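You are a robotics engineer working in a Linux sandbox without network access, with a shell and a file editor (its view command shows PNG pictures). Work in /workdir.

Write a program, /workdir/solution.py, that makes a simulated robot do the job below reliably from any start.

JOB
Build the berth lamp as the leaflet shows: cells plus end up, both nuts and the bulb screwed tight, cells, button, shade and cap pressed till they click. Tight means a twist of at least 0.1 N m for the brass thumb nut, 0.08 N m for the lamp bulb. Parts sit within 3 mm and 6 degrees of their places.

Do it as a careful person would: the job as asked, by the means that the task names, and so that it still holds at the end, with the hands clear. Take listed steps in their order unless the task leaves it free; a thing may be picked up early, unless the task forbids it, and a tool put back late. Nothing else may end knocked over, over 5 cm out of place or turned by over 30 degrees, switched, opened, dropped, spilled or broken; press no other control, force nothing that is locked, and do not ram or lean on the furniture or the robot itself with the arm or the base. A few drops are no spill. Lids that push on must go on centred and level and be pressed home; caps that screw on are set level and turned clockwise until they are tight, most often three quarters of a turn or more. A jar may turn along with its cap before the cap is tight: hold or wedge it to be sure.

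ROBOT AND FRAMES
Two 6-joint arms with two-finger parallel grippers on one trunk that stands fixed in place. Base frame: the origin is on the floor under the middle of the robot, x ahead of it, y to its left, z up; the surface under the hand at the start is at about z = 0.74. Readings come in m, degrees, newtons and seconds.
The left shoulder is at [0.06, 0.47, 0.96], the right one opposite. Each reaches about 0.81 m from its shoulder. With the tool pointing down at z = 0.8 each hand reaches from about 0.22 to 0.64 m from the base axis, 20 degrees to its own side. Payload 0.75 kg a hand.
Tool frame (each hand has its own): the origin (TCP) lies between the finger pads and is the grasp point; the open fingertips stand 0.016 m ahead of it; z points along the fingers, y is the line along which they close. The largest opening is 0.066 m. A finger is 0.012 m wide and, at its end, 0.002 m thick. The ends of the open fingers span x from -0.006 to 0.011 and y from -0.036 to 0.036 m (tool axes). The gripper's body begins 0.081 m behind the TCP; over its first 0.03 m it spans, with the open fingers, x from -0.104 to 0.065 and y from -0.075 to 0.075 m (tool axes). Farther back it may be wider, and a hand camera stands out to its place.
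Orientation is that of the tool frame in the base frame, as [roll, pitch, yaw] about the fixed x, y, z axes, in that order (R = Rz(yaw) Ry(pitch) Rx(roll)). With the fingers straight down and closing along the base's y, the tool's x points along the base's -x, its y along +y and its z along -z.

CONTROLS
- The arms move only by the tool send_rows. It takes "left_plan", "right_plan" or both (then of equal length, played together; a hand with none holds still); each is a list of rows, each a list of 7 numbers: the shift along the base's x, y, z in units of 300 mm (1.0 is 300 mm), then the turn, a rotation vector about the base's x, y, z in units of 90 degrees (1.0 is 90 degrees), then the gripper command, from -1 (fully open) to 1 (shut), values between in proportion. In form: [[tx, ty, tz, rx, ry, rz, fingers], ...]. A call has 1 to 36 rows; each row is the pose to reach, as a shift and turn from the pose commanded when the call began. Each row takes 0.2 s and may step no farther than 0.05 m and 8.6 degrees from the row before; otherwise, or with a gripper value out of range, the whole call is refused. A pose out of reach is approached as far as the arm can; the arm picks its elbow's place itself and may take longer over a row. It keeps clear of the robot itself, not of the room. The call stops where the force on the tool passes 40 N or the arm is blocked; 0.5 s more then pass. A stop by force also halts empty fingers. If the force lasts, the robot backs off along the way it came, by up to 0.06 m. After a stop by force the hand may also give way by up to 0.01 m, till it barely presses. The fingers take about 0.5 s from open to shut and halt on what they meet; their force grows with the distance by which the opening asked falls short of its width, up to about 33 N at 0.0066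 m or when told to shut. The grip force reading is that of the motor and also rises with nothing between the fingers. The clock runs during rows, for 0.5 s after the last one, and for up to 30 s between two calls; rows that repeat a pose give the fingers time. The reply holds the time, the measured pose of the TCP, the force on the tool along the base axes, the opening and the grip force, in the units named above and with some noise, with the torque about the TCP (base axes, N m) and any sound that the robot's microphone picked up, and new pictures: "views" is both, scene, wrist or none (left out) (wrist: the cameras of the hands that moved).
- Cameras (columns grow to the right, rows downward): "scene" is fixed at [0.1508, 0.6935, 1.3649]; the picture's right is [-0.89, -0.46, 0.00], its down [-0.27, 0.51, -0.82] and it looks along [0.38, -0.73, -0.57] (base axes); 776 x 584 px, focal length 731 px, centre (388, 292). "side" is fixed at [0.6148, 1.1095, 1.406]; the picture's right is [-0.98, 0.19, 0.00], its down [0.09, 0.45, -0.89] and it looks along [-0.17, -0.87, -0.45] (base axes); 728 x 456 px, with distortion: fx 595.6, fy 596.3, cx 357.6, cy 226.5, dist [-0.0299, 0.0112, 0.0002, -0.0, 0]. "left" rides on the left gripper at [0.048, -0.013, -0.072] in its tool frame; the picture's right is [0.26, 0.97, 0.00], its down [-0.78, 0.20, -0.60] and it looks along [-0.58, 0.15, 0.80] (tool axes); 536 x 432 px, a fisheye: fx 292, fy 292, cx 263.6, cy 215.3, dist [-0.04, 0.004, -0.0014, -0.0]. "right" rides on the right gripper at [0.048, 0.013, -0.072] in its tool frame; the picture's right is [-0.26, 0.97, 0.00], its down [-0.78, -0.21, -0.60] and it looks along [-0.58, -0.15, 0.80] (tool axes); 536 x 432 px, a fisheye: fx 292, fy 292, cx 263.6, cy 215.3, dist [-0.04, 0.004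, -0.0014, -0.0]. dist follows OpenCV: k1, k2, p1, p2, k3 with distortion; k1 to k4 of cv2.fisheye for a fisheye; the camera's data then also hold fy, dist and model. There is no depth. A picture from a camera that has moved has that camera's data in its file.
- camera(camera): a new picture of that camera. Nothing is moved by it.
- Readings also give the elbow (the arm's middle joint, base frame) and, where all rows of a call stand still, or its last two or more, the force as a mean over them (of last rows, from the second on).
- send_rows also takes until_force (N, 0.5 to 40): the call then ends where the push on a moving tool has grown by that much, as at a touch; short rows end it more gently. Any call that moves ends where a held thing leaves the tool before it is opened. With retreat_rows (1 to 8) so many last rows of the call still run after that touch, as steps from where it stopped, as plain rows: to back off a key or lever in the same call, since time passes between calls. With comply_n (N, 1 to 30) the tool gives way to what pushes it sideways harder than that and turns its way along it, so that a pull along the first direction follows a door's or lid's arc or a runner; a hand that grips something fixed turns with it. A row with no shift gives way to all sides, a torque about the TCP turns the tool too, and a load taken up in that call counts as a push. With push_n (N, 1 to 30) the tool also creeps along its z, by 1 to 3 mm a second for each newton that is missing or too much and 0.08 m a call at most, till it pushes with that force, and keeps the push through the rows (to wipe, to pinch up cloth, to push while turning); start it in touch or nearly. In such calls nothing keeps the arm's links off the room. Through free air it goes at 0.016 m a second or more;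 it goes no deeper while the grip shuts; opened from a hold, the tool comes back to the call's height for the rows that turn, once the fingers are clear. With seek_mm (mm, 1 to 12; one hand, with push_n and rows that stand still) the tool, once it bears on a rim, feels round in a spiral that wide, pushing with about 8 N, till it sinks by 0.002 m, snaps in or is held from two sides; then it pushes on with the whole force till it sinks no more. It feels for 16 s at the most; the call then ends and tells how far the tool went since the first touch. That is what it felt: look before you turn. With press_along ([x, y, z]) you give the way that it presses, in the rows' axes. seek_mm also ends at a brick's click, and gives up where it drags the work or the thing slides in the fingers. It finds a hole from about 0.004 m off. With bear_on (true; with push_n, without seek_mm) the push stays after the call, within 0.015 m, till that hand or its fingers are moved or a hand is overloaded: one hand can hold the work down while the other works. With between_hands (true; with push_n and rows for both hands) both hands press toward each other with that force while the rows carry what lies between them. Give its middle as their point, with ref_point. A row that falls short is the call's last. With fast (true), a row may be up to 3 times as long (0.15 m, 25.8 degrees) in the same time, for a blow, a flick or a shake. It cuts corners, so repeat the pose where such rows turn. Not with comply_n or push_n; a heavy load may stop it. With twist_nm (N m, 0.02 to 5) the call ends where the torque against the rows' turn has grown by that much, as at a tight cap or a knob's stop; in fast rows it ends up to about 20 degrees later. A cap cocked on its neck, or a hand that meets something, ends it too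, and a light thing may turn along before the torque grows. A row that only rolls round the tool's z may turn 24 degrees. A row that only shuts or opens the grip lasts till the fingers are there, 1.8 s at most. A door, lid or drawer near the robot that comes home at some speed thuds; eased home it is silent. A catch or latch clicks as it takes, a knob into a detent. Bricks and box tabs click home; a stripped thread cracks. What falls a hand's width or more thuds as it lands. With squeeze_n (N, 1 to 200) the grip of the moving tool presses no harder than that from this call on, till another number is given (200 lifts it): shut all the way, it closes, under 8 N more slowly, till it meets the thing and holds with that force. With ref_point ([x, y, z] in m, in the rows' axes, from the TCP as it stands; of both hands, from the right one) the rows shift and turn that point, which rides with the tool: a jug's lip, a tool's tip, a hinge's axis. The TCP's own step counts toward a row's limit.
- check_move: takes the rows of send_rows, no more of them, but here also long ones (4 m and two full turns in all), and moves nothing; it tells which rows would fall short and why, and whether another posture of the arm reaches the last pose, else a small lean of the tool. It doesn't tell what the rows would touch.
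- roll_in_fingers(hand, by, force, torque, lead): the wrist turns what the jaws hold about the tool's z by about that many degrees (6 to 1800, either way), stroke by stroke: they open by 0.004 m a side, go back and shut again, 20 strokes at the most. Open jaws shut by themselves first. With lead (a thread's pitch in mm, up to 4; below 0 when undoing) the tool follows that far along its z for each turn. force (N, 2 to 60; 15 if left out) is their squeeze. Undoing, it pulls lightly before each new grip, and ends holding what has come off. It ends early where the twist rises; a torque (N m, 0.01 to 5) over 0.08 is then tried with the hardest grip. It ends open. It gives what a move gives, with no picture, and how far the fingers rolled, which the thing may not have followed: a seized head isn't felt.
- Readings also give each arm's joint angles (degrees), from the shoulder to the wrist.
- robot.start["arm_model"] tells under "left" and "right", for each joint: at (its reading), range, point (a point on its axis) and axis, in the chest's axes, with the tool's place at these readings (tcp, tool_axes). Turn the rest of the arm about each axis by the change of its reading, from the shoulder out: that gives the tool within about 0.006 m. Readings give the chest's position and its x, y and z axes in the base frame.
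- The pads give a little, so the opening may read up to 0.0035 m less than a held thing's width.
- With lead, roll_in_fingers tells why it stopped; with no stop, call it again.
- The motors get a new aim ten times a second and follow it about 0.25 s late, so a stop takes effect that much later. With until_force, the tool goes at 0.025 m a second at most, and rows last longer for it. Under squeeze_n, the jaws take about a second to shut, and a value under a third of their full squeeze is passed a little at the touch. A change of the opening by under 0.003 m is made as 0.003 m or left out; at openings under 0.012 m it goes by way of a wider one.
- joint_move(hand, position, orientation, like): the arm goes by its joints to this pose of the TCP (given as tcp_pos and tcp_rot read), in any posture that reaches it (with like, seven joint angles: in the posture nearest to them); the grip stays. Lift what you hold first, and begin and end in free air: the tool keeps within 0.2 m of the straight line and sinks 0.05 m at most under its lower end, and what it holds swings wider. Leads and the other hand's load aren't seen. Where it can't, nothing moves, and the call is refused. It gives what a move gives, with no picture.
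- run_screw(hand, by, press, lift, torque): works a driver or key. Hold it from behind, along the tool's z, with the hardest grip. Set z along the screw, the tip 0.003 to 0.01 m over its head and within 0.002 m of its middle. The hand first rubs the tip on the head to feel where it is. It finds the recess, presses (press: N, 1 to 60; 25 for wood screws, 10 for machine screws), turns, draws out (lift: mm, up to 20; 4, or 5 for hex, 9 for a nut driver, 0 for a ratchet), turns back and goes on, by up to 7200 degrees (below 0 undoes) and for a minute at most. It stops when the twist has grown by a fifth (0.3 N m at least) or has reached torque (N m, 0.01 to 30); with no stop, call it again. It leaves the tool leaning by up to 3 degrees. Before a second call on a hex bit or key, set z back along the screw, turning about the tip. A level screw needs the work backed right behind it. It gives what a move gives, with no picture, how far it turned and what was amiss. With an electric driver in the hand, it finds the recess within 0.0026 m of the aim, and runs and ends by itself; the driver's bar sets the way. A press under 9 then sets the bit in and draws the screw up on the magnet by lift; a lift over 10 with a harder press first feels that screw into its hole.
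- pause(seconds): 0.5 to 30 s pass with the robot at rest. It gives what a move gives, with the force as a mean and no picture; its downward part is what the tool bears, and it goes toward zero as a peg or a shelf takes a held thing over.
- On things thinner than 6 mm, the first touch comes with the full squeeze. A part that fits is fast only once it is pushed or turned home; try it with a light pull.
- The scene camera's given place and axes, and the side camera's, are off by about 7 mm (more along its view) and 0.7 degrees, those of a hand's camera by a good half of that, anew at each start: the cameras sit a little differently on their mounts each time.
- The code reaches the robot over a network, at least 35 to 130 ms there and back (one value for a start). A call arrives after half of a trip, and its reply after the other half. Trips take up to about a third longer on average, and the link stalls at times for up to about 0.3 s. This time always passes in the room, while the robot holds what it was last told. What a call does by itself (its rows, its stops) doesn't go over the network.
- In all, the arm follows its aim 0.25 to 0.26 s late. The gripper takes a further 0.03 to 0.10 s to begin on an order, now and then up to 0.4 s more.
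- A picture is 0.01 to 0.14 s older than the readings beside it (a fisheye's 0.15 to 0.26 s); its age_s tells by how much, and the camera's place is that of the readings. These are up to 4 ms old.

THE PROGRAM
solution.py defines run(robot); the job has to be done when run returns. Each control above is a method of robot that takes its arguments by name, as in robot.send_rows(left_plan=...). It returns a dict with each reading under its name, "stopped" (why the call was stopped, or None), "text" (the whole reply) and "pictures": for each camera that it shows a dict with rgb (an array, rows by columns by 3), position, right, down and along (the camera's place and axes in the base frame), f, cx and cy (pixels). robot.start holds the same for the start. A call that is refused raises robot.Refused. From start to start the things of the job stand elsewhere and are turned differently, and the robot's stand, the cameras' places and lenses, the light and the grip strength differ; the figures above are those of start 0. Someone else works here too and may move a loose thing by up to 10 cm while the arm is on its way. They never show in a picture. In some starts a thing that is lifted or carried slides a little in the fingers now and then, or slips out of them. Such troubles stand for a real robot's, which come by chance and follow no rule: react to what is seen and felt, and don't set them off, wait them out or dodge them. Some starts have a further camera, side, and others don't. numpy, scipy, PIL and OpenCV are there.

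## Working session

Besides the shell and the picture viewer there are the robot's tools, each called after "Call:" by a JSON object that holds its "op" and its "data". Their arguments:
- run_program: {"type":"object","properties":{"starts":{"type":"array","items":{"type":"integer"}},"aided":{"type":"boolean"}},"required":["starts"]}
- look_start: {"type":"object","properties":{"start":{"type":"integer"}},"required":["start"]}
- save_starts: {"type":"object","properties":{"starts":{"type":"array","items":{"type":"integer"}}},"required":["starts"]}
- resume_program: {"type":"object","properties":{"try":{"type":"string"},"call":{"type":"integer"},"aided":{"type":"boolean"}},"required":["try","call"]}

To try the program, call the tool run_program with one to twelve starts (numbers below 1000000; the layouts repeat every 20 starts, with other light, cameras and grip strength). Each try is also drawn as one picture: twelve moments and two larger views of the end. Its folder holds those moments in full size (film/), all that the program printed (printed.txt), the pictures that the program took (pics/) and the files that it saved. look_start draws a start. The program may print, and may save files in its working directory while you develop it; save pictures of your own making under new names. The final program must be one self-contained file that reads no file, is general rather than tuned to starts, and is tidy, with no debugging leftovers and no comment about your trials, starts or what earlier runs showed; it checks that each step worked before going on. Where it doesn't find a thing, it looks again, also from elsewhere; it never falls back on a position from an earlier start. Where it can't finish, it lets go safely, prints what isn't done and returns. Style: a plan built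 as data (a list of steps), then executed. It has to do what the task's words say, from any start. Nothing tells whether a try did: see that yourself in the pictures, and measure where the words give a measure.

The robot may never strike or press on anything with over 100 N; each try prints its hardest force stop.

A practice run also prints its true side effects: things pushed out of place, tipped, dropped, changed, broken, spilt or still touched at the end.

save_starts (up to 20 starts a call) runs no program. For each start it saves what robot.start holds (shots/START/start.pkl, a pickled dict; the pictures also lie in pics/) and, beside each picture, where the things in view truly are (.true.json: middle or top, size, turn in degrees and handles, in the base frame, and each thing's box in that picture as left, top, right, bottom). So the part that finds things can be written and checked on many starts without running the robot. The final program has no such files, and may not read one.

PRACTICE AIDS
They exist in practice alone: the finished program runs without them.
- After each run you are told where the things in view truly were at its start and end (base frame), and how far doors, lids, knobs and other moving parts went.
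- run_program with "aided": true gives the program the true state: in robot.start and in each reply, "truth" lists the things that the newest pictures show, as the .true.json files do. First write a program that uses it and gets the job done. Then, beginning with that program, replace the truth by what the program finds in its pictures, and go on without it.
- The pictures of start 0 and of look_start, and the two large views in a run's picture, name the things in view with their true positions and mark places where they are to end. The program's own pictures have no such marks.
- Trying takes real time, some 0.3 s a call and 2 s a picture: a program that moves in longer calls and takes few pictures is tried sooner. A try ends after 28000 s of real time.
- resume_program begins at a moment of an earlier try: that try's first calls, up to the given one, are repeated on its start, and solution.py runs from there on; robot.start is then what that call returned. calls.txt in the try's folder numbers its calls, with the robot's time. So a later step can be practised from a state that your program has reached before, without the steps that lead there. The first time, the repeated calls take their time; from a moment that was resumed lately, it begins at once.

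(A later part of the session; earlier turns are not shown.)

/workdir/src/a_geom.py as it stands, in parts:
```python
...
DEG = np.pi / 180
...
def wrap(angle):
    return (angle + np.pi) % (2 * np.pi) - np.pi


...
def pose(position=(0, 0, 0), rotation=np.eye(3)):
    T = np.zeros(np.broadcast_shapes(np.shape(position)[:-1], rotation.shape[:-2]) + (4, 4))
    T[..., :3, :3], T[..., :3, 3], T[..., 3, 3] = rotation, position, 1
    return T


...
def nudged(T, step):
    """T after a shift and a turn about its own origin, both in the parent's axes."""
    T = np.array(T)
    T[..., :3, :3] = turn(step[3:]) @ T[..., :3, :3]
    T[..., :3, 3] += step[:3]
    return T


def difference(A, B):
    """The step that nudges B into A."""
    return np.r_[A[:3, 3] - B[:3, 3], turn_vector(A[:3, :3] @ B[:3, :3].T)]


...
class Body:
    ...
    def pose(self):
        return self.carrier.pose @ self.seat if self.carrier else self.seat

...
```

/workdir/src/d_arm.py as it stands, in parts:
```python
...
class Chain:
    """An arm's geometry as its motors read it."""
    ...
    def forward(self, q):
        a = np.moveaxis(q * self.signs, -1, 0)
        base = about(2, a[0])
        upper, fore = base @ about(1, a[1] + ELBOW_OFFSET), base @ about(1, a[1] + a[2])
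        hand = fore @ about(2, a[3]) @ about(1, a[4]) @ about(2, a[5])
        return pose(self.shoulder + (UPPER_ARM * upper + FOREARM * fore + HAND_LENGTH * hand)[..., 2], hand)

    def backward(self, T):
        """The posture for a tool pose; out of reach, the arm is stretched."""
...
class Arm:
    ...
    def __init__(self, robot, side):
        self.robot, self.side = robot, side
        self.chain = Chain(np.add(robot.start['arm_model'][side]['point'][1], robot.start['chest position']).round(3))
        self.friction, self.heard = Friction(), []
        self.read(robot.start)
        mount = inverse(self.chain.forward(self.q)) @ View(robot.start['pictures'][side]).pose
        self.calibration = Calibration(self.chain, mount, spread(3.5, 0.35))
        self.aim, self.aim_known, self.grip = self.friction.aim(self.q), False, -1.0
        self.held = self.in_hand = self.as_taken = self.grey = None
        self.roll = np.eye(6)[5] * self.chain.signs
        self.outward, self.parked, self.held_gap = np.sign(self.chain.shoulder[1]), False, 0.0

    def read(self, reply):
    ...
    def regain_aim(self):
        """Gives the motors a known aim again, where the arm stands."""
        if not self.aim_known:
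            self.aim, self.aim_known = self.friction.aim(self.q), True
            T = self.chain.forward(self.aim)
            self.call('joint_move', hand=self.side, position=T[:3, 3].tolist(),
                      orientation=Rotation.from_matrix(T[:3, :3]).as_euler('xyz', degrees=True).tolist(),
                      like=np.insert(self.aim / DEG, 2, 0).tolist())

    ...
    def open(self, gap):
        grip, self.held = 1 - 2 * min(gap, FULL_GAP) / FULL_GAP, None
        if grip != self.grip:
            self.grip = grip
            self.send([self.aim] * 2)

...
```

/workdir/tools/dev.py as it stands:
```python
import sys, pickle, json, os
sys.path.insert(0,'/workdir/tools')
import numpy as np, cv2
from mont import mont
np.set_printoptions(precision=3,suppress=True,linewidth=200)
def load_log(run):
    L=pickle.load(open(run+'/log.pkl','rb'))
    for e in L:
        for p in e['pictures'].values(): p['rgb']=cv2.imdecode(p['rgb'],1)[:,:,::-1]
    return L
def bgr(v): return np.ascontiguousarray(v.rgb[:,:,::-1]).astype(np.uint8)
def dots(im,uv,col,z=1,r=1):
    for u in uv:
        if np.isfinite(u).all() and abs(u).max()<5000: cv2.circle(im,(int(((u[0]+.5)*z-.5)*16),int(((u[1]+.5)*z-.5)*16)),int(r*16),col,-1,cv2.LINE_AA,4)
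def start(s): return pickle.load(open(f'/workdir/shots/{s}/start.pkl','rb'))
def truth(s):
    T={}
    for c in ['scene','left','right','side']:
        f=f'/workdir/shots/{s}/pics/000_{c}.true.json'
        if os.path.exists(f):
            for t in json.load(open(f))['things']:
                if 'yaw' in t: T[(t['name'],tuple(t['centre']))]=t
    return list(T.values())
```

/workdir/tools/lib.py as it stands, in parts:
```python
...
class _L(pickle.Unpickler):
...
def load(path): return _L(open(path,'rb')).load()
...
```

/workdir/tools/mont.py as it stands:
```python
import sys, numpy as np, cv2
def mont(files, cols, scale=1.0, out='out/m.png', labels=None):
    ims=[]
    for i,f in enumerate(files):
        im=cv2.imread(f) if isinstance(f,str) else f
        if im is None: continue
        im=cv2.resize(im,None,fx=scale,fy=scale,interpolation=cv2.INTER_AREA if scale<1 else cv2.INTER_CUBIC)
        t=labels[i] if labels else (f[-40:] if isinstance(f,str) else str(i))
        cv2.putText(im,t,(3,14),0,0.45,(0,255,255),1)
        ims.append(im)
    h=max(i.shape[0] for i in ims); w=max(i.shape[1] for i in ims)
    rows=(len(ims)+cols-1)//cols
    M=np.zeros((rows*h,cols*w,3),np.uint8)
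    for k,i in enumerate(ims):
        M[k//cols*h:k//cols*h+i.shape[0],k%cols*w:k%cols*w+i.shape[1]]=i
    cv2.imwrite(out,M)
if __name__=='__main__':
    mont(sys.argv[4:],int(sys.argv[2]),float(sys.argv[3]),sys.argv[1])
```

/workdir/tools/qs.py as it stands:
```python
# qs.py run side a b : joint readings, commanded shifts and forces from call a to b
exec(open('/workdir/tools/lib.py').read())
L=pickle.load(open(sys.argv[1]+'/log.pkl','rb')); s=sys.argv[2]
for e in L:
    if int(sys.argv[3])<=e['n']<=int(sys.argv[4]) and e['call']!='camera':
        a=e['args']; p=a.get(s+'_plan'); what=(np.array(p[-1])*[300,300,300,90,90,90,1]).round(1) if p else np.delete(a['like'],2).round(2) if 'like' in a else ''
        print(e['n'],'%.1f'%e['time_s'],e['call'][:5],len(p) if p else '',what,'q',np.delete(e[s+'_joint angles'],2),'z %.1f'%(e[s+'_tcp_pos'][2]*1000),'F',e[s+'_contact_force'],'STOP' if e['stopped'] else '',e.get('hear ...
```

Call:
{"op": "resume_program", "data": {"try": "019_start4", "call": 590, "aided": true}}

```text
start 4: the program ran to its end; ended at 1352 s after 172 calls; force stops 0; side effects: lamp nut1 is still touched; picture: runs/020_start4/film.png
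truly, at the start (base frame, m): contact plate middle [0.593, 0.19, 0.76], turned -78.0 degrees; green cell middle [0.462, 0.257, 0.759], turned 63.0 degrees; green cell middle [0.5, 0.18, 0.759], turned 5.0 degrees; green cell middle [0.511, 0.125, 0.759], turned 61.0 degrees; brass thumb nut middle [0.525, 0.346, 0.752], turned 84.0 degrees; brass thumb nut middle [0.589, 0.377, 0.749], turned -96.0 degrees; lamp bulb middle [0.404, -0.206, 0.752], turned 72.0 degrees; dimmer button middle [0.433, -0.288, 0.748], turned 130.0 degrees; lamp shade middle [0.599, -0.161, 0.815], turned 165.0 degrees; shade cap middle [0.396, -0.091, 0.75], turned -9.0 degrees; lamp foot middle [0.533, 0.03, 0.789], turned -90.0 degrees; lamp parts board middle [0.553, 0.03, 0.753], turned -90.0 degrees; red t-shirt middle [0.676, 0.487, 0.784], its own corners (two of the hem, then the upper outer ends) [[0.77, 0.496, 0.743], [0.666, 0.468, 0.742], [0.757, 0.616, 0.752], [0.745, 0.428, 0.741]], the middle of its top edge [0.566, 0.52, 0.745], 12% lying open
truly, at the end (base frame, m): contact plate middle [0.324, 0.02, 0.808], turned -100.0 degrees; green cell middle [0.299, 0.025, 0.773], turned -157.0 degrees; green cell middle [0.324, 0.02, 0.773], turned 138.0 degrees; green cell middle [0.35, 0.015, 0.773], turned 59.0 degrees; brass thumb nut middle [0.331, 0.059, 0.814], turned -131.0 degrees; brass thumb nut middle [0.319, -0.021, 0.829], turned -99.0 degrees; lamp bulb middle [0.404, -0.206, 0.752], turned 72.0 degrees; dimmer button middle [0.433, -0.288, 0.748], turned 130.0 degrees; lamp shade middle [0.597, -0.159, 0.815], turned 166.0 degrees; shade cap middle [0.396, -0.091, 0.75], turned -9.0 degrees; lamp foot middle [0.309, 0.023, 0.777], turned -101.0 degrees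; lamp parts board middle [0.549, 0.032, 0.753], turned -89.0 degrees
, 0.6) from [ 2.71 -1.01 73.42] to [ 3.28 -2.29 72.97] -1 14s [(4, -43, 85, 2, -93)] [(318, 13, -3, 0)]
[643 1134s] ('seek', 5, 3) from [ 1.24 -1.42 73.45] to [-0.21  0.8  66.74] stopped in row 2 (left hand): it sank and bears again, or is held from two sides; the commanded pose is now the measured one 8s [(0, -40, 79, 0, -92)] [(319, 13, -3, 0)]
[654 1155s] ('own', 5, 2.5, 0.6) from [ 1.38 -1.25 72.95] to [ 2.17 -4.02 72.7 ] -1 14s [(2, -44, 85, 3, -91)] [(319, 13, -3, 0)]
[665 1176s] ('own', 3, 2.5, 0.6) from [-0.77 -1.3  73.43] to [-0.76 -2.4  73.2 ] -1 14s [(-1, -43, 85, 1, -92)] [(319, 13, -3, 0)]
[672 1190s] ('seek', 5, 3) from [ 1.03 -1.18 73.11] to [-0.27  0.8  66.86] stopped in row 2 (left hand): it sank and bears again, or is held from two sides; the commanded pose is now the measured one 8s [(-1, -40, 79, 0, -92)] [(319, 13, -2, 0)]
[679 1200s] ('own', 5, 2.5, 0.6) from [-1.07  0.9  69.29] to [-2.32  0.83 66.39] 0 3s [(0, -39, 79, 0, -92)] [(318, 13, -3, 0)]
[688 1216s] ('own', 3, 2.5, 0.6) from [ 1.05 -0.34 73.22] to [-1.33  1.47 69.16] 24 9s [(-1, -39, 81, 1, -92)] [(318, 13, -3, 0)]
[696 1232s] ('seek', 5, 3) from [ 0.56 -1.28 73.27] to [ 1.35 -7.75 69.79] stopped in row 2 (left hand): it sank and bears again, or is held from two sides; the commanded pose is now the measured one 9s [(3, -49, 82, 2, -93)] [(317, 14, -3, 0)]
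[708 1255s] ('own', 5, 2.5, 0.6) from [ 1.11  0.14 72.99] to [ 2.15 -1.81 72.63] -1 14s [(3, -42, 85, 1, -95)] [(315, 17, -6, 0)]
[719 1276s] ('own', 3, 2.5, 0.6) from [ 0.5  -0.96 72.68] to [ 1.73 -3.88 72.44] -1 14s [(3, -44, 85, 1, -94)] [(315, 17, -6, 0)]
[728 1293s] ('seek', 5, 3) from [ 1.78  0.06 72.26] to [12.92 -4.8  61.4 ] stopped in row 2 (left hand): it sank and bears again, or is held from two sides; the commanded pose is now the measured one 9s [(14, -45, 74, 1, -95)] [(315, 17, -6, 0)]
[739 1315s] ('own', 5, 2.5, 0.6) from [ 0.51 -0.74 73.12] to [ 0.88 -2.06 73.26] -1 14s [(1, -43, 85, 0, -96)] [(313, 18, -7, 0)]
[746 1325s] ('own', 3, 2.5, 0.6) from [ 0.07  2.03 73.18] to [-1.05  1.53 69.03] 0 3s [(0, -39, 81, 0, -97)] [(313, 18, -7, 0)]
[754 1339s] ('seek', 5, 3) from [ 0.7  -0.73 73.06] to [  1.65 -11.03  62.2 ] stopped in row 2 (left hand): it sank and bears again, or is held from two sides; the commanded pose is now the measured one 7s [(2, -52, 74, 1, -96)] [(313, 18, -7, 0)]
[761 1350s] ('own', 5, 2.5, 0.6) from [-1.36  0.11 72.59] to [-1.62  0.84 66.66] 0 3s [(0, -40, 79, 0, -98)] [(310, 22, -10, 0)]
```

```bash
cd /workdir; for s in 2 3 4 5 6 7; do echo "== $s"; grep -h "sunk" runs/019_start$s/detail.txt | grep -v " nut" | sed 's/in tool axes.*//' | cut -c1-90; done; grep "      at\|('own" runs/020_start4/detail.txt | head -40 | cut -c1-120
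```

```text
== 2
[106 197s]    sunk far cell [-0.4   0.39 15.55] 
[179 316s]    sunk middle cell [ 0.04 -0.38 13.58] 
[255 441s]    sunk near cell [ 0.53  0.19 19.48] 
[298 502s]    sunk contact plate [ 0.22 -0.93 58.89] 
[928 1456s]    sunk bulb [-0.32  0.08 10.54] 
[1102 1747s]    sunk button [ 0.91  0.76 26.39] 
[1134 1789s]    sunk button [-0.56  0.72 17.62] 
== 3
[105 218s]    sunk far cell [-0.2   0.04 25.93] 
[118 236s]    sunk far cell [-0.38  0.32 19.55] 
[176 328s]    sunk middle cell [ 0.45 -0.03 12.88] 
[227 422s]    sunk near cell [ 0.86 -0.93 26.33] 
[246 448s]    sunk near cell [ 0.91 -0.66 20.87] 
[314 549s]    sunk contact plate [ 0.5  -1.02 58.82] 
== 4
[127 251s]    sunk far cell [-0.07 -0.46 10.87] 
[203 386s]    sunk middle cell [ 0.2  -0.4  14.07] 
[278 522s]    sunk near cell [ 0.19  0.36 19.15] 
[310 572s]    sunk contact plate [ 0.47 -0.01 59.44] 
== 5
[119 228s]    sunk far cell [ 0.16  0.3  19.9 ] 
[152 276s]    sunk middle cell [-0.99 -0.15 19.78] 
[223 393s]    sunk near cell [ 0.42 -0.69 13.16] 
[263 450s]    sunk contact plate [ 0.09 -0.89 58.9 ] 
== 6
[118 241s]    sunk far cell [ 0.55 -0.41 22.79] 
[192 376s]    sunk middle cell [ 0.37 -0.28 14.38] 
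[270 520s]    sunk near cell [ 0.39 -0.06 22.66] 
[309 582s]    sunk contact plate [ 1.12 -0.9  58.59] 
== 7
[88 158s]    sunk far cell [-0.32  0.48 19.94] 
[146 242s]    sunk middle cell [ 0.1  -0.04 13.92] 
[244 403s]    sunk near cell [ 1.98 -1.54 26.06] 
[274 442s]    sunk near cell [ 0.94 -0.92 25.47] 
[296 472s]    sunk near cell [ 1.03 -0.65 12.43] 
[329 519s]    sunk contact plate [ 1.   -0.8  58.79] 
[599 1049s]       at [ 2.12 -3.97 72.84]
[600 1052s]       at [ 1.57 -4.11 72.73]
[601 1055s]       at [ 1.8  -3.74 72.65]
[602 1058s]       at [ 2.26 -5.2  72.42]
[603 1060s]       at [ 2.18 -4.61 72.47]
[604 1060s] ('own', 3, 2.5, 0.6) from [ 0.84 -2.49 72.94] to [ 2.18 -4.61 72.47] -1 14s [(3, -44, 85, 3, -94)] [(320, 10
[616 1082s]       at [ 2.53 -0.89 72.86]
[617 1085s]       at [ 2.65 -1.11 72.85]
[618 1088s]       at [ 2.2  -0.55 72.96]
[619 1091s]       at [ 3.83 -2.38 72.83]
[620 1093s]       at [ 3.27 -1.38 72.71]
[621 1093s] ('own', 5, 2.5, 0.6) from [ 2.23  0.3  73.03] to [ 3.27 -1.38 72.71] -1 14s [(4, -42, 85, 1, -93)] [(318, 13
[630 1108s]       at [ 3.74 -2.32 73.22]
[631 1110s]       at [ 3.67 -2.41 73.14]
[632 1114s]       at [ 3.44 -2.35 73.24]
[633 1117s]       at [ 3.6  -2.8  73.16]
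[634 1119s]       at [ 3.28 -2.29 72.97]
[635 1119s] ('own', 3, 2.5, 0.6) from [ 2.71 -1.01 73.42] to [ 3.28 -2.29 72.97] -1 14s [(4, -43, 85, 2, -93)] [(318, 13
[649 1144s]       at [ 2.19 -3.8  72.81]
[650 1147s]       at [ 2.01 -4.15 72.7 ]
[651 1150s]       at [ 0.83 -2.7  72.53]
[652 1153s]       at [ 2.3  -4.62 72.5 ]
[653 1155s]       at [ 2.17 -4.02 72.7 ]
[654 1155s] ('own', 5, 2.5, 0.6) from [ 1.38 -1.25 72.95] to [ 2.17 -4.02 72.7 ] -1 14s [(2, -44, 85, 3, -91)] [(319, 13
[660 1165s]       at [-0.55 -2.46 73.33]
[661 1168s]       at [-0.56 -2.4  73.46]
[662 1171s]       at [-0.72 -1.85 73.46]
[663 1174s]       at [ 0.19 -3.74 73.06]
[664 1176s]       at [-0.76 -2.4  73.2 ]
[665 1176s] ('own', 3, 2.5, 0.6) from [-0.77 -1.3  73.43] to [-0.76 -2.4  73.2 ] -1 14s [(-1, -43, 85, 1, -92)] [(319, 1
[678 1200s]       at [-2.32  0.83 66.39]
[679 1200s] ('own', 5, 2.5, 0.6) from [-1.07  0.9  69.29] to [-2.32  0.83 66.39] 0 3s [(0, -39, 79, 0, -92)] [(318, 13, 
[685 1210s]       at [ 1.38 -1.44 73.05]
[686 1213s]       at [ 1.25 -1.51 73.15]
[687 1216s]       at [-1.33  1.47 69.16]
[688 1216s] ('own', 3, 2.5, 0.6) from [ 1.05 -0.34 73.22] to [-1.33  1.47 69.16] 24 9s [(-1, -39, 81, 1, -92)] [(318, 13
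[703 1244s]       at [ 2.61 -1.95 72.74]
[704 1247s]       at [ 1.98 -1.94 72.64]
[705 1250s]       at [ 1.63 -1.68 72.68]
[706 1253s]       at [ 2.94 -3.63 72.51]
```

```bash
cd /workdir; awk '/inserted right nut/{f=1} f' runs/019_start3/detail.txt | grep -v "look left" | awk '{ if ($3=="tq") {printf "%s ", $4; if ($8+0<16.3) printf "(gap %s) ", $8} else print "\n" substr($0,1,170)}' | grep -v '^$' | head -40; echo; echo ======; awk '/inserted right nut/{f=1} f' runs/019_start5/detail.txt | grep -v "look left" | awk '{ if ($3=="tq") {printf "%s ", $4; if ($8+0<16.3) printf "(gap %s) ", $8} else print "\n" substr($0,1,170)}' | grep -v '^$' | head -40
```

```text
[647 1096s] CHECKPOINT inserted right nut
0.01 0.04 0.01 0.07 -0.02 0.02 0.07 0.04 0.05 0.02 0.02 0.03 0.03 -0.01 
[665 1127s]    measured 65.7 share 0.95 axis in tool [-0.82  1.23 11.77] [(0, 39, 74, 0, 167), (0, -40, 78, 0, -143)] [(323, 13, 3, 0)]
[670 1135s]    aim True tries 4 [-0.26 -0.11 -0.    0.1   0.46  0.11]
0.06 0.09 0.02 0.05 0.05 0.01 0.08 0.06 0.05 0.02 0.01 0.01 0.02 0.09 0.04 0.00 
[692 1171s]    measured 65.0 share 0.86 axis in tool [-2.26  1.57 23.14] [(1, 41, 74, 0, 169), (1, -40, 78, 0, -103)] [(323, 10, 5, 0)]
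[694 1174s]    aim True tries 1 [ 0.38  0.29 -0.    0.07  0.08  0.07]
0.01 0.05 0.04 0.05 0.02 -0.02 0.02 0.04 0.01 0.04 0.06 0.01 0.02 -0.01 0.06 0.05 
[716 1211s]    measured 64.4 share 0.94 axis in tool [-0.41  0.4  18.33] [(0, 40, 74, 0, 170), (0, -41, 77, 0, -60)] [(324, 9, 6, 0)]
[717 1213s]    aim True tries 0 [-0.26 -0.14 -0.    0.2   0.14 -0.  ]
0.06 0.07 0.02 0.01 0.03 0.02 0.05 -0.00 0.06 0.05 0.03 0.03 0.05 0.03 0.02 0.02 
[739 1250s]    measured 63.6 share 0.91 axis in tool [ 0.7   0.07 23.12] [(0, 40, 74, 0, 170), (1, -41, 76, 0, -24)] [(326, 6, 5, 0)]
[741 1253s]    aim True tries 1 [-0.16  0.31 -0.    0.28  0.39 -0.03]
[743 1255s] FAILED the fingers missed the right nut
[750 1272s]    look right share 0.77 board 251/327 lamp 0/0 corr [ 0.11  0.15 -0.1   0.03 -0.06  0.05] foot [346.41  11.27 740.28] 5.6
[756 1292s]    look right share 0.76 board 229/299 lamp 176/231 corr [ 0.41  0.11  0.05 -0.11  0.07 -0.06] foot [346.17  11.05 740.26] 5.9
[762 1308s]    look right share 0.89 board 135/151 lamp 0/0 corr [-0.58  0.36 -0.31  0.04  0.02  0.06] foot [346.17  11.05 740.26] 5.9
[768 1329s]    look right share 0.70 board 131/188 lamp 0/0 corr [-0.04  0.36  0.11  0.05 -0.01 -0.1 ] foot [346.17  11.05 740.26] 5.9
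[774 1345s]    look right share 0.82 board 368/444 lamp 133/164 corr [ 0.    0.13  0.05 -0.    0.07 -0.01] foot [345.98  11.01 740.21] 5.9
[780 1367s]    look right share 0.88 board 367/398 lamp 91/124 corr [-0.35 -0.39  0.32 -0.07  0.04  0.02] foot [346.4   11.11 740.13] 5.8
[786 1386s]    look right share 0.76 board 290/369 lamp 229/314 corr [-0.25 -0.31 -0.32  0.09  0.27  0.01] foot [346.41  11.08 740.07] 5.8
[786 1386s] FAILED no thumb nut was found
[786 1386s] cpu 47.844898638

======
[556 903s] CHECKPOINT inserted right nut
0.00 0.04 0.03 0.07 -0.03 0.04 0.10 0.03 0.08 0.04 0.05 0.03 0.07 0.09 
[574 932s]    measured 66.2 share 0.86 axis in tool [-0.79  1.69 12.41] [(0, 40, 74, 0, -114), (-1, -41, 78, 0, 48)] [(298, 15, -2, 0)]
[581 942s]    aim True tries 6 [ 0.31 -0.37 -0.    0.26  0.74  0.02]
0.06 0.04 0.07 0.04 0.07 0.03 0.06 0.06 0.00 0.02 0.04 0.03 0.02 0.01 0.06 0.04 
[603 976s]    measured 65.7 share 0.77 axis in tool [ 1.09  1.8  20.62] [(-1, 40, 74, 0, -113), (0, -40, 78, 0, 88)] [(299, 11, -1, 0)]
[606 980s]    aim True tries 2 [ 0.38 -0.02 -0.    0.44  0.66  0.06]
0.03 0.03 0.04 0.02 0.03 0.08 0.03 0.03 0.04 0.05 0.04 0.03 0.02 0.06 0.03 0.04 
[628 1015s]    measured 65.1 share 0.81 axis in tool [ 0.23  0.2  18.76] [(0, 40, 74, 0, -112), (-1, -40, 77, 0, 125)] [(300, 9, 0, 0)]
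[633 1022s]    aim True tries 4 [ 0.52 -0.1   0.    0.7   0.55  0.02]
0.07 0.09 0.05 0.03 0.03 0.05 0.05 0.04 0.05 0.05 -0.02 -0.02 0.09 0.06 0.08 0.05 
[655 1057s]    measured 64.4 share 0.86 axis in tool [-1.32  1.23 25.27] [(1, 41, 74, 0, -107), (1, -40, 76, 0, 174)] [(296, 1, 5, 0)]
[657 1060s]    aim True tries 1 [ 0.39 -0.43 -0.    0.25  0.48 -0.  ]
0.08 0.04 0.05 0.07 0.03 0.10 0.01 0.02 0.02 0.03 0.01 0.06 0.08 0.00 0.03 0.02 
[679 1094s]    measured 63.7 share 0.86 axis in tool [-0.69  1.34 24.55] [(-1, 40, 74, 0, -103), (0, -41, 75, 0, -149)] [(296, -6, 9, 0)]
[685 1103s]    aim True tries 5 [ 0.35 -0.08  0.    0.79  0.85 -0.2 ]
0.01 0.05 0.06 -0.00 0.04 0.05 0.03 0.06 0.04 0.03 0.02 0.01 0.01 0.07 0.03 
[706 1136s]    measured 63.1 share 0.86 axis in tool [ 2.77 -2.42 20.72] [(0, 40, 74, 0, -102), (0, -40, 75, 0, -88)] [(300, -13, 10, 0)]
[719 1155s]    aim False tries 12 [ 0.19 -0.87  0.    1.    1.21 -0.  ]
0.03 0.06 0.03 0.06 0.06 0.03 0.06 (gap 16.0) 0.05 (gap 16.0) 0.03 (gap 16.0) 0.02 (gap 16.0) 0.03 (gap 16.0) 0.02 (gap 16.0) 0.05 (gap 16.0) 0.06 (gap 16.0) 0.03 
[740 1187s]    measured 62.5 share 0.94 axis in tool [ 1.51 -0.99 35.73] [(-1, 40, 74, 0, -102), (0, -39, 74, 0, -17)] [(303, -24, 10, 0)]
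[746 1196s] FAILED the left arm was stopped on its way
[753 1214s]    look right share 0.85 board 302/355 lamp 2/4 corr [-0.4   0.37 -0.04 -0.05 -0.01  0.03] foot [333.1  -14.14 739.87] 10.2
[759 1233s]    look right share 0.80 board 228/305 lamp 303/357 corr [ 0.41  0.1   0.11 -0.01  0.07  0.03] foot [333.04 -14.17 739.87] 10.2
[765 1249s]    look right share 0.84 board 146/171 lamp 3/6 corr [-0.08  0.1   0.12  0.03 -0.    0.  ] foot [333.04 -14.17 739.87] 10.2
[771 1271s]    look right share 0.80 board 263/327 lamp 0/0 corr [-0.24 -1.24  0.37 -0.02  0.03 -0.09] foot [333.04 -14.17 739.87] 10.2
[777 1287s]    look right share 0.84 board 423/519 lamp 209/232 corr [-0.29  0.66  0.5   0.06  0.11  0.1 ] foot [333.03 -14.26 739.84] 10.2
[783 1310s]    look right share 0.82 board 263/315 lamp 188/235 corr [ 0.33 -0.44  0.52 -0.05 -0.14 -0.08] foot [333.41 -14.17 739.8 ] 10.1
[789 1329s]    look right share 0.84 board 199/221 lamp 291/359 corr [ 0.28 -0.55 -0.13  0.08  0.25 -0.09] foot [333.44 -14.23 739.74] 10.1
[789 1329s] FAILED no thumb nut was found
[789 1329s] cpu 48.981837417
```

```bash
cd /workdir; awk '/^\[6(3|4|5)[0-9] /' runs/019_start5/detail.txt | cut -c1-150; awk '/^\[7(1|2|3|4)[0-9] /' runs/019_start5/detail.txt | cut -c1-150; python - <<'EOF'
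import pickle
L=pickle.load(open('/workdir/runs/019_start5/log.pkl','rb'))
for r in L:
    if r['n'] in (636,637,653,654,737,738,739,740,746) : print(r['n'],r['call'],r.get('left_joint angles'),r.get('left_contact_force'),r.get('stopped'),r['text'][:0], len(r['args'].get('left_plan',[])))
EOF
```

```text
[633 1022s]    aim True tries 4 [ 0.52 -0.1   0.    0.7   0.55  0.02]
[636 1026s]       tq 0.07 lag 0.14 gap 16.4 [331.02 -26.77 840.66] 
[637 1028s]       tq 0.09 lag -0.16 gap 16.4 [330.12 -26.6  840.75] 
[638 1030s]       tq 0.05 lag 0.05 gap 16.4 [329.74 -26.77 840.55] 
[639 1031s]       tq 0.03 lag -0.25 gap 16.4 [329.78 -26.94 840.53] 
[640 1033s]       tq 0.03 lag -0.24 gap 16.4 [329.02 -27.98 840.33] 
[641 1034s]       tq 0.05 lag -0.08 gap 16.4 [329.7  -27.02 840.23] 
[642 1036s]       tq 0.05 lag 0.05 gap 16.4 [330.11 -26.94 840.14] 
[643 1038s]       tq 0.04 lag -0.05 gap 16.4 [330.71 -26.56 840.04] 
[644 1039s]       tq 0.05 lag -0.15 gap 16.4 [331.53 -26.08 839.95] 
[645 1041s]       tq 0.05 lag -0.27 gap 16.4 [332.2  -26.27 840.13] 
[646 1042s]       tq -0.02 lag -0.14 gap 16.4 [332.83 -26.96 839.86] 
[647 1044s]       tq -0.02 lag -0.46 gap 16.4 [333.47 -27.41 839.87] 
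[648 1046s]       tq 0.09 lag -0.05 gap 16.4 [333.61 -27.95 839.69] 
[649 1047s]       tq 0.06 lag -0.27 gap 16.4 [332.31 -28.69 839.88] 
[650 1049s]       tq 0.08 lag -0.16 gap 16.4 [331.33 -29.21 839.82] 
[651 1050s]       tq 0.05 lag -0.07 gap 16.4 [330.59 -29.68 839.85] 
[655 1057s]    look left share 0.81 board 31/38 lamp 313/386 corr [ 0.05 -0.01 -0.04 -0.02  0.01 -0.03] foot [327.04   9.48 739.86] 5.0
[655 1057s]    measured 64.4 share 0.86 axis in tool [-1.32  1.23 25.27] [(1, 41, 74, 0, -107), (1, -40, 76, 0, 174)] [(296, 1, 5, 0)]
[657 1060s]    aim True tries 1 [ 0.39 -0.43 -0.    0.25  0.48 -0.  ]
[719 1155s]    aim False tries 12 [ 0.19 -0.87  0.    1.    1.21 -0.  ]
[722 1159s]       tq 0.03 lag -0.21 gap 16.4 [338.05 -45.75 839.22] 
[723 1160s]       tq 0.06 lag -0.30 gap 16.4 [337.62 -45.85 839.11] 
[724 1162s]       tq 0.03 lag 0.00 gap 16.4 [337.11 -45.88 839.12] 
[725 1163s]       tq 0.06 lag -0.17 gap 16.4 [336.81 -45.17 839.05] 
[726 1165s]       tq 0.06 lag -0.20 gap 16.4 [337.27 -45.24 839.06] 
[727 1167s]       tq 0.03 lag -0.20 gap 16.4 [337.93 -45.26 838.96] 
[728 1168s]       tq 0.06 lag -0.28 gap 16.0 [338.61 -44.88 838.95] 
[729 1170s]       tq 0.05 lag -0.32 gap 16.0 [339.58 -44.29 838.76] 
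[730 1171s]       tq 0.03 lag -0.30 gap 16.0 [340.34 -44.11 838.74] 
[731 1173s]       tq 0.02 lag -0.20 gap 16.0 [341.6  -44.32 838.71] 
[732 1175s]       tq 0.03 lag -0.39 gap 16.0 [342.25 -44.53 838.74] 
[733 1176s]       tq 0.02 lag -0.27 gap 16.0 [341.34 -45.47 838.61] 
[734 1178s]       tq 0.05 lag -0.20 gap 16.0 [339.24 -46.75 838.56] 
[735 1179s]       tq 0.06 lag -0.41 gap 16.0 [338.91 -47.68 838.33] 
[736 1181s]       tq 0.03 lag -0.09 gap 16.4 [337.82 -48.32 838.41] 
[740 1187s]    look left share 0.83 board 61/68 lamp 329/403 corr [-0.35  0.42 -0.43  0.01  0.03  0.01] foot [333.15 -14.15 739.87] 10.2
[740 1187s]    measured 62.5 share 0.94 axis in tool [ 1.51 -0.99 35.73] [(-1, 40, 74, 0, -102), (0, -39, 74, 0, -17)] [(303, -24, 10, 0)]
[746 1196s] FAILED the left arm was stopped on its way
636 send_rows [62.7, 51.3, 0.0, 50.2, 0.9, 78.9, 139.9] [-6.7, 13.6, 3.4] None  5
637 send_rows [62.8, 51.3, 0.0, 50.1, 0.9, 79.1, 119.6] [-8.1, 14.8, 3.3] None  5
653 send_rows [62.9, 51.8, 0.0, 48.7, 1.0, 79.6, -160.3] [-1.8, 4.0, -1.5] None  2
654 send_rows [62.8, 51.8, 0.0, 48.4, 0.9, 79.5, 159.3] [-4.7, 9.4, -2.5] None  18
737 send_rows [62.9, 60.9, 0.0, 30.4, 1.5, 89.4, -140.8] [-8.7, 16.9, -6.6] None  2
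738 send_rows [62.9, 60.9, 0.0, 29.4, 1.5, 89.9, -140.8] [-6.9, 12.3, -2.0] None  2
739 send_rows [62.9, 61.0, 0.0, 28.9, 1.4, 90.2, 159.2] [-8.0, 14.0, -2.1] None  18
740 camera None None None  0
746 send_rows [63.0, 68.8, 0.0, 15.8, 0.9, 97.0, 159.3] [-2.7, 5.0, 0.2] None  4
```

```bash
cd /workdir; cat tools/lib.py | head -40; cat tools/relook.py; python - <<'EOF'
import pickle
L=pickle.load(open('/workdir/runs/019_start5/log.pkl','rb'))
for r in L:
    if r['n'] in (719,720,721,722,723,735,736,737,738,739,651,652,653,654) : print(r['n'],r['call'],r.get('left_joint angles'),r.get('left_tcp_pos'),r.get('left_contact_force'), [round(v*300,2) for v in r['args'].get('left_plan',[[0]*7])[-1][:3]])
EOF
```

```text
import sys, os, pickle, json, glob
sys.path.insert(0,'/workdir/tools')
import numpy as np, cv2
from mont import mont
from dev import dots, bgr, start, truth
_F=['a_geom','b_models','palette','c_view','d_arm','e_bench']+[os.path.basename(f)[:-3] for f in sorted(glob.glob('/workdir/src/[f-y]_*.py'))]
exec(''.join(open('/workdir/src/%s.py'%f).read() for f in _F))
np.set_printoptions(precision=2,suppress=True,linewidth=200)
U=np.repeat([MM,DEG],3)
class _L(pickle.Unpickler):
    def persistent_load(s, name): return None if name == 'REC' else globals()[name]
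def load(path): return _L(open(path,'rb')).load()
def picture(f):
    p=json.load(open(f[:-4]+'.json')); p['rgb']=cv2.imread(f)[:,:,::-1]; return p
def pics_of(run):
    """call number -> picture file, for camera calls"""
    L=pickle.load(open(run+'/log.pkl','rb'))
    files=sorted(f for f in glob.glob(run+'/pics/*.png') if not os.path.basename(f).startswith('000'))
    cams=[e for e in L if e['call']=='camera']
    return {e['n']:f for e,f in zip(cams,files)}
def overlay(view,bodies,others=(),z=1.5,gain=1.25):
    im=cv2.resize(np.clip(view.rgb[:,:,::-1]*gain,0,255).astype(np.uint8),None,fx=z,fy=z,interpolation=cv2.INTER_CUBIC)
    o=Outline(view,bodies,others,5.0)
    if len(o.owner):
        px=view.project(o.points()); off,tr=o.search(px,2,LENIENCE); good=(tr>.25)&(abs(off)<1)
        dots(im,px[good],(0,255,0),z,0.9); dots(im,px[~good],(0,0,255),z,0.9)
    return im
class Replay:
    def __init__(s,run):
        s.L={e['n']:e for e in pickle.load(open(run+'/log.pkl','rb'))}; s.P=pics_of(run); s.n=0
        s.start=start(int(run.split('start')[-1])%20) if os.path.exists('/workdir/shots/%s/start.pkl'%run.split('start')[-1]) else None
    def camera(s,camera): return {'pictures':{camera:picture(s.P[s.n])}}
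# relook.py run cols zoom box n... : replays look + fit_load with the present code
exec(open('/workdir/tools/lib.py').read())
import io
run=sys.argv[1]; K=load(run+'/looks.pkl'); R=Replay(run); z=float(sys.argv[3]); x,y,w,h=[int(int(a)*z) for a in sys.argv[4].split(',')]; ims=[];lab=[]
for n in map(int,sys.argv[5:]):
    b=_L(io.BytesIO(K[n][0])).load(); b.robot=R; R.n=n; arm=b.arms[K[n][1]=='right']
    v=b.picture(arm); f=b.register(v); s='%d reg %.2f %s/%s'%(n,f.share,f.hits.astype(int),f.edges)
    bodies=[b.foot]
    if arm.held:
        h0=arm.in_hand; g=b.fit_load(v,1.0,2.0); bodies.append(arm.held); v.riders=v.riders[:1]
        s+=' load %.2f'%g.share; print(s,'in hand',arm.in_hand[:3,3]/MM,arm.in_hand[:3,2]/DEG,'on foot',apply(inverse(b.foot.pose),arm.held.place)/MM,'sd',np.sqrt(np.diag(g.covariance(arm.held)))/U)
    else: print(s)
    ims.append(overlay(v,bodies,[o for o in b.others(arm) if o not in bodies],z)[y:y+h,x:x+w]); lab.append(s)
mont(ims,int(sys.argv[2]),1.0,'out/m.png',lab)
651 send_rows [62.9, 51.8, 0.0, 49.3, 0.9, 79.0, -160.3] [0.3157, -0.0357, 0.8412] [-3.4, 3.8, 0.4] [-0.0, 0.01, -0.04]
652 send_rows [62.9, 51.8, 0.0, 48.7, 0.8, 79.6, -160.3] [0.3158, -0.0361, 0.8438] [-7.5, 14.5, -5.9] [0.61, -6.01, 14.84]
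653 send_rows [62.9, 51.8, 0.0, 48.7, 1.0, 79.6, -160.3] [0.3154, -0.0365, 0.8442] [-1.8, 4.0, -1.5] [0.0, 0.0, 0.0]
654 send_rows [62.8, 51.8, 0.0, 48.4, 0.9, 79.5, 159.3] [0.3168, -0.0377, 0.8458] [-4.7, 9.4, -2.5] [0.0, 0.0, 0.0]
719 send_rows [62.7, 58.5, 0.0, 35.9, 1.2, 86.1, 158.8] [0.3237, -0.051, 0.8435] [-5.4, 11.0, -2.0] [0.01, -0.12, 0.2]
720 send_rows [62.7, 59.7, 0.0, 34.1, 1.2, 87.4, 158.8] [0.3239, -0.0512, 0.8405] [-6.0, 11.1, -1.8] [-0.03, -0.35, -3.62]
721 send_rows [62.8, 59.7, 0.0, 34.0, 1.2, 87.5, 158.8] [0.3231, -0.0514, 0.8407] [1.8, -5.2, -0.7] [0.0, 0.0, 0.0]
722 send_rows [62.8, 60.2, 0.0, 33.0, 1.2, 88.2, 139.1] [0.323, -0.0516, 0.8407] [-9.8, 16.5, -0.3] [-1.14, 0.6, -9.14]
723 send_rows [62.9, 60.4, 0.0, 32.7, 1.2, 88.5, 119.0] [0.3226, -0.0517, 0.8406] [1.6, -5.8, 7.6] [-0.0, 0.01, -0.04]
735 send_rows [62.9, 60.7, 0.0, 32.2, 1.2, 88.2, -121.1] [0.3239, -0.0535, 0.8398] [5.2, -11.2, 5.9] [-0.0, 0.01, -0.04]
736 send_rows [62.9, 60.9, 0.0, 31.8, 1.4, 88.5, -140.8] [0.3228, -0.0542, 0.8399] [1.7, -8.8, 2.6] [-0.0, 0.01, -0.04]
737 send_rows [62.9, 60.9, 0.0, 30.4, 1.5, 89.4, -140.8] [0.3233, -0.056, 0.8469] [-8.7, 16.9, -6.6] [1.2, -5.77, 16.4]
738 send_rows [62.9, 60.9, 0.0, 29.4, 1.5, 89.9, -140.8] [0.3243, -0.0576, 0.8521] [-6.9, 12.3, -2.0] [0.0, 0.0, 0.0]
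739 send_rows [62.9, 61.0, 0.0, 28.9, 1.4, 90.2, 159.2] [0.325, -0.0583, 0.8549] [-8.0, 14.0, -2.1] [0.0, 0.0, 0.0]
```

```bash
cd /workdir; export OPENBLAS_NUM_THREADS=1; cat > /tmp/a.py <<'EOF'
exec(open('/workdir/tools/lib.py').read())
import io
run='runs/019_start5'; K=load(run+'/looks.pkl')
for n in sorted(K):
    if n<255 or n>745: continue
    b=_L(io.BytesIO(K[n][0])).load(); a=b.arms[0]
    if K[n][1]!='left': continue
    d=difference(a.chain.forward(a.aim),a.chain.forward(a.q))
    print(n,'q',(a.q/DEG)[1:5].round(1),'aim-q',((a.aim-a.q)/DEG)[:5],'bias',a.friction.state[:5,0]/DEG,'lead',a.friction.state[:5,1]/DEG)
EOF
python /tmp/a.py | cut -c1-170 | awk 'NR%2==0'
```

```text
263 q [38.1 79.2 -6.  53.9] aim-q [ 0.01 -0.96 -0.15 -0.14 -0.46] bias [-0.01  0.11  0.07 -0.03 -0.28] lead [0.09 1.23 0.4  0.13 0.11]
268 q [34.8 78.  -5.4 58.1] aim-q [-0.   -1.64 -0.04 -0.19 -0.26] bias [-0.01  0.11  0.07 -0.03 -0.28] lead [0.09 1.23 0.4  0.13 0.11]
274 q [ 28.8 104.1   0.4  47.4] aim-q [-0.02 -1.28 -0.35  0.12 -0.  ] bias [-0.02  0.15 -0.05  0.03 -0.17] lead [0.1  1.17 0.42 0.16 0.14]
283 q [34.5 79.2  0.7 66.2] aim-q [ 0.04 -1.54 -0.23 -0.19 -0.14] bias [-0.01  0.08 -0.06 -0.02 -0.18] lead [0.1  1.17 0.41 0.15 0.15]
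288 q [35.1 80.   1.1 64.4] aim-q [ 0.01 -1.46 -0.29 -0.14 -0.1 ] bias [ 0.    0.08 -0.05 -0.06 -0.16] lead [0.1  1.17 0.41 0.13 0.14]
310 q [36.1 80.3  1.  63.6] aim-q [ 0.03 -1.45 -0.18 -0.   -0.16] bias [ 0.    0.08 -0.05 -0.06 -0.16] lead [0.1  1.17 0.41 0.13 0.14]
357 q [36.6 78.6  0.4 65.7] aim-q [ 0.05 -1.43 -0.09 -0.09 -0.23] bias [ 0.02  0.08  0.02 -0.08 -0.08] lead [0.11 1.18 0.37 0.13 0.19]
402 q [36.4 78.9  0.3 66.3] aim-q [ 0.04 -1.42  0.07  0.02 -0.74] bias [ 0.03  0.12  0.03 -0.06 -0.13] lead [0.11 1.16 0.37 0.14 0.22]
450 q [35.5 80.7  0.3 64.9] aim-q [ 0.08 -1.42  0.19  0.06 -0.85] bias [ 0.03  0.13  0.19 -0.06 -0.29] lead [0.11 1.15 0.44 0.14 0.27]
470 q [33.6 76.4  0.4 71.8] aim-q [ 0.01 -1.44  0.58  0.09 -0.82] bias [ 0.03  0.26  0.26 -0.08 -0.43] lead [0.1  1.21 0.46 0.14 0.32]
477 q [ 53.7  65.7 -52.   52. ] aim-q [-0.09 -1.23  0.01 -0.76 -0.23] bias [-0.01  0.3   0.37 -0.13 -0.45] lead [0.1  1.23 0.35 0.17 0.32]
489 q [ 36.1 106.5 -39.7  68.3] aim-q [-0.03 -0.94 -0.05 -0.64 -0.76] bias [-0.02  0.46  0.16 -0.43 -0.47] lead [0.09 1.28 0.43 0.19 0.21]
501 q [ 21.4 117.    0.3  41.8] aim-q [-0.09 -0.79  0.38  0.09 -0.97] bias [-0.04  0.47  0.26 -0.33 -0.65] lead [0.08 1.17 0.37 0.16 0.28]
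510 q [47.8 54.3  0.6 77.8] aim-q [ 0.03 -1.52  0.71 -0.15 -0.95] bias [-0.02  0.5   0.32 -0.26 -0.83] lead [0.09 1.09 0.4  0.19 0.33]
525 q [49.1 53.6  1.4 77.6] aim-q [ 0.   -1.32  0.57  0.02 -1.04] bias [ 0.    0.47  0.58 -0.08 -1.06] lead [0.1  1.08 0.48 0.19 0.23]
542 q [48.4 55.5  0.9 75.7] aim-q [ 0.05 -1.69  0.81 -0.03 -0.81] bias [ 0.01  0.26  0.71 -0.08 -1.05] lead [0.1  1.17 0.52 0.09 0.19]
556 q [48.9 56.4  1.1 74.5] aim-q [ 0.02 -1.24  0.96 -0.19 -1.57] bias [ 0.01  0.28  0.71 -0.08 -0.93] lead [0.1  1.18 0.52 0.09 0.23]
603 q [49.7 53.1  1.1 77.3] aim-q [ 0.11 -1.64  1.24  0.   -1.47] bias [ 0.01  0.17  0.71 -0.05 -1.07] lead [0.1  1.26 0.52 0.11 0.2 ]
655 q [51.8 48.4  0.9 79.5] aim-q [ 0.07 -1.74  1.57 -0.04 -1.7 ] bias [ 0.05  0.08  0.92 -0.02 -1.21] lead [0.11 1.29 0.58 0.1  0.2 ]
706 q [56.7 40.   0.8 84.1] aim-q [ 0.04 -2.03  1.65 -0.08 -1.6 ] bias [ 0.05 -0.07  1.08 -0.06 -1.32] lead [0.11 1.27 0.62 0.15 0.25]
```

```bash
cd /workdir; export OPENBLAS_NUM_THREADS=1; cat > /tmp/a.py <<'EOF'
exec(open('/workdir/tools/lib.py').read())
run=sys.argv[1]; L=pickle.load(open(run+'/log.pkl','rb')); ch=Chain([0.06,0.47,0.96])
for k in (None,4,3):
    cmd=None; out=[]
    for r in L:
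        a=r['args']
        if r['call']=='joint_move' and a['hand']=='left':
            cmd=pose(a['position'],Rotation.from_euler('xyz',a['orientation'],degrees=True).as_matrix()); 
            if k is None: print('joint_move',r['n'])
        elif r['call']=='send_rows' and 'left_plan' in a and cmd is not None:
            row=np.array(a['left_plan'][-1][:6]); row=row if k is None else row.round(k)
            cmd=nudged(cmd,row*np.repeat([.3,90*DEG],3))
            q=np.delete(r['left_joint angles'],2)*DEG
            out.append([r['n'],*(wrap(ch.backward(cmd)-q)/DEG)])
    out=np.array(out); print(k)
    for lo in range(0,int(out[-1,0]),60):
        m=(out[:,0]>=lo)&(out[:,0]<lo+60)
        if m.any(): print('  ',lo,np.median(out[m,1:],0),out[m,1:].std(0))
EOF
python /tmp/a.py runs/019_start5; grep -n "shoulder\|Chain(" tools/qs.py | head -3; sed -n 640,642p runs/019_start5/calls.txt | cut -c1-400
```

```text
joint_move 1
joint_move 747
None
   0 [ 0.02 -1.29 -0.15 -0.05 -0.09  0.06] [0.28 0.69 0.18 0.23 0.12 0.15]
   60 [-0.02 -1.6  -0.25 -0.01 -0.15  0.08] [0.31 0.54 0.15 0.23 0.2  0.16]
   120 [-0.02 -1.54 -0.16 -0.   -0.18  0.12] [0.06 1.05 0.3  0.12 0.16 0.1 ]
   180 [-0.03 -1.33 -0.23 -0.01 -0.13  0.05] [0.05 0.62 0.22 0.16 0.19 0.15]
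   240 [-0.02 -1.43 -0.18 -0.04 -0.25  0.06] [0.04 0.47 0.11 0.12 0.15 0.17]
   300 [-0.   -0.29 -0.07 -0.03 -0.36 -0.08] [0.06 0.56 0.13 0.11 0.18 0.25]
   360 [ 0.01 -0.27  0.1   0.03 -0.45 -0.18] [0.06 0.49 0.12 0.08 0.16 0.23]
   420 [-0.   -0.74  0.27  0.   -0.74  0.06] [0.07 0.56 0.23 0.21 0.22 0.44]
   480 [ 0.   -1.28  0.45 -0.11 -0.95  0.39] [0.06 0.42 0.32 0.29 0.26 0.36]
   540 [ 0.03 -0.57  0.82 -0.03 -1.26  0.3 ] [0.05 0.6  0.23 0.08 0.32 0.27]
   600 [ 0.01 -0.76  1.3  -0.03 -1.53  0.28] [0.07 0.56 0.3  0.08 0.28 0.19]
   660 [ 0.04 -1.22  1.72 -0.02 -2.03  0.38] [0.06 0.69 0.41 0.08 0.28 0.21]
   720 [ 0.07 -1.64  2.83 -0.03 -2.49  0.28] [0.1  1.08 2.15 0.14 1.45 0.21]
   780 [ 0.09 -0.05 -0.73  0.01  0.03  0.25] [0.09 0.5  0.4  0.06 0.22 0.12]
4
   0 [ 0.02 -1.29 -0.15 -0.05 -0.08  0.06] [0.28 0.69 0.19 0.23 0.12 0.15]
   60 [-0.01 -1.58 -0.28 -0.04 -0.12  0.06] [0.31 0.54 0.15 0.24 0.21 0.17]
   120 [-0.01 -1.53 -0.17 -0.02 -0.16  0.06] [0.05 1.05 0.3  0.12 0.16 0.1 ]
   180 [-0.01 -1.33 -0.26 -0.04 -0.1   0.01] [0.06 0.62 0.22 0.18 0.19 0.16]
   240 [ 0.01 -1.4  -0.21 -0.07 -0.24  0.02] [0.04 0.48 0.11 0.12 0.14 0.18]
   300 [ 0.02 -0.25 -0.22 -0.   -0.23 -0.12] [0.06 0.56 0.13 0.1  0.17 0.24]
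   360 [ 0.04 -0.19 -0.27  0.01 -0.19 -0.18] [0.05 0.49 0.11 0.07 0.17 0.23]
   420 [ 0.04 -0.62 -0.15 -0.04 -0.33  0.07] [0.06 0.56 0.22 0.14 0.19 0.38]
   480 [ 0.05 -1.02 -0.2  -0.08 -0.51  0.34] [0.05 0.32 0.18 0.21 0.2  0.24]
   540 [ 0.03 -0.32 -0.03  0.01 -0.7   0.22] [0.05 0.61 0.23 0.09 0.28 0.26]
   600 [ 0.03 -0.38  0.22 -0.02 -0.91  0.22] [0.08 0.59 0.27 0.1  0.23 0.19]
   660 [ 0.04 -0.73  0.18  0.   -1.04  0.24] [0.07 0.65 0.41 0.09 0.29 0.19]
   720 [ 0.09 -0.91  0.14  0.03 -0.94  0.2 ] [0.11 0.62 1.1  0.11 0.79 0.17]
   780 [ 0.08 -0.06 -0.72  0.02  0.03  0.23] [0.09 0.49 0.4  0.07 0.22 0.12]
3
   0 [ 0.04 -1.2  -0.27  0.04 -0.07 -0.06] [0.29 0.66 0.14 0.24 0.19 0.18]
   60 [-0.03 -1.57 -0.22 -0.01 -0.37 -0.04] [0.33 0.49 0.21 0.25 0.27 0.16]
   120 [ 0.06 -1.66  0.26 -0.11 -0.55 -0.04] [0.11 1.06 0.37 0.26 0.22 0.25]
   180 [ 0.11 -1.54  0.23 -0.24 -0.6   0.01] [0.12 0.72 0.41 0.35 0.42 0.41]
   240 [ 0.14 -1.5   0.64 -0.43 -0.99  0.16] [0.16 0.53 0.35 0.41 0.31 0.46]
   300 [ 0.05 -0.46  0.28 -0.03 -0.43  0.14] [0.08 0.51 0.25 0.23 0.36 0.35]
   360 [ 0.09 -0.49  0.07 -0.03 -0.22  0.9 ] [0.16 0.41 0.45 0.39 0.53 0.47]
   420 [ 0.01 -0.76  0.11  0.04 -0.65  1.48] [0.13 0.56 0.35 0.43 0.47 0.61]
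   480 [ 0.08 -1.18  0.09 -0.24 -0.42  2.2 ] [0.11 0.27 0.2  0.38 0.29 0.34]
   540 [ 0.01 -0.58  0.17  0.01 -0.7   2.1 ] [0.08 0.59 0.39 0.18 0.41 0.29]
   600 [-0.03 -0.78  0.76  0.04 -1.19  2.81] [0.11 0.69 0.39 0.17 0.36 0.34]
   660 [-0.09 -1.79  1.3   0.12 -1.49  3.47] [0.13 0.88 0.77 0.3  0.55 0.31]
   720 [ 0.   -1.42  1.21 -0.   -1.26  3.66] [0.23 1.34 2.29 0.42 1.37 1.7 ]
   780 [ 0.18 -0.04 -0.8  -0.09 -0.    0.22] [0.13 0.51 0.39 0.15 0.22 0.17]
640 1032.8 s send_rows
641 1034.4 s send_rows
642 1036.0 s send_rows
```

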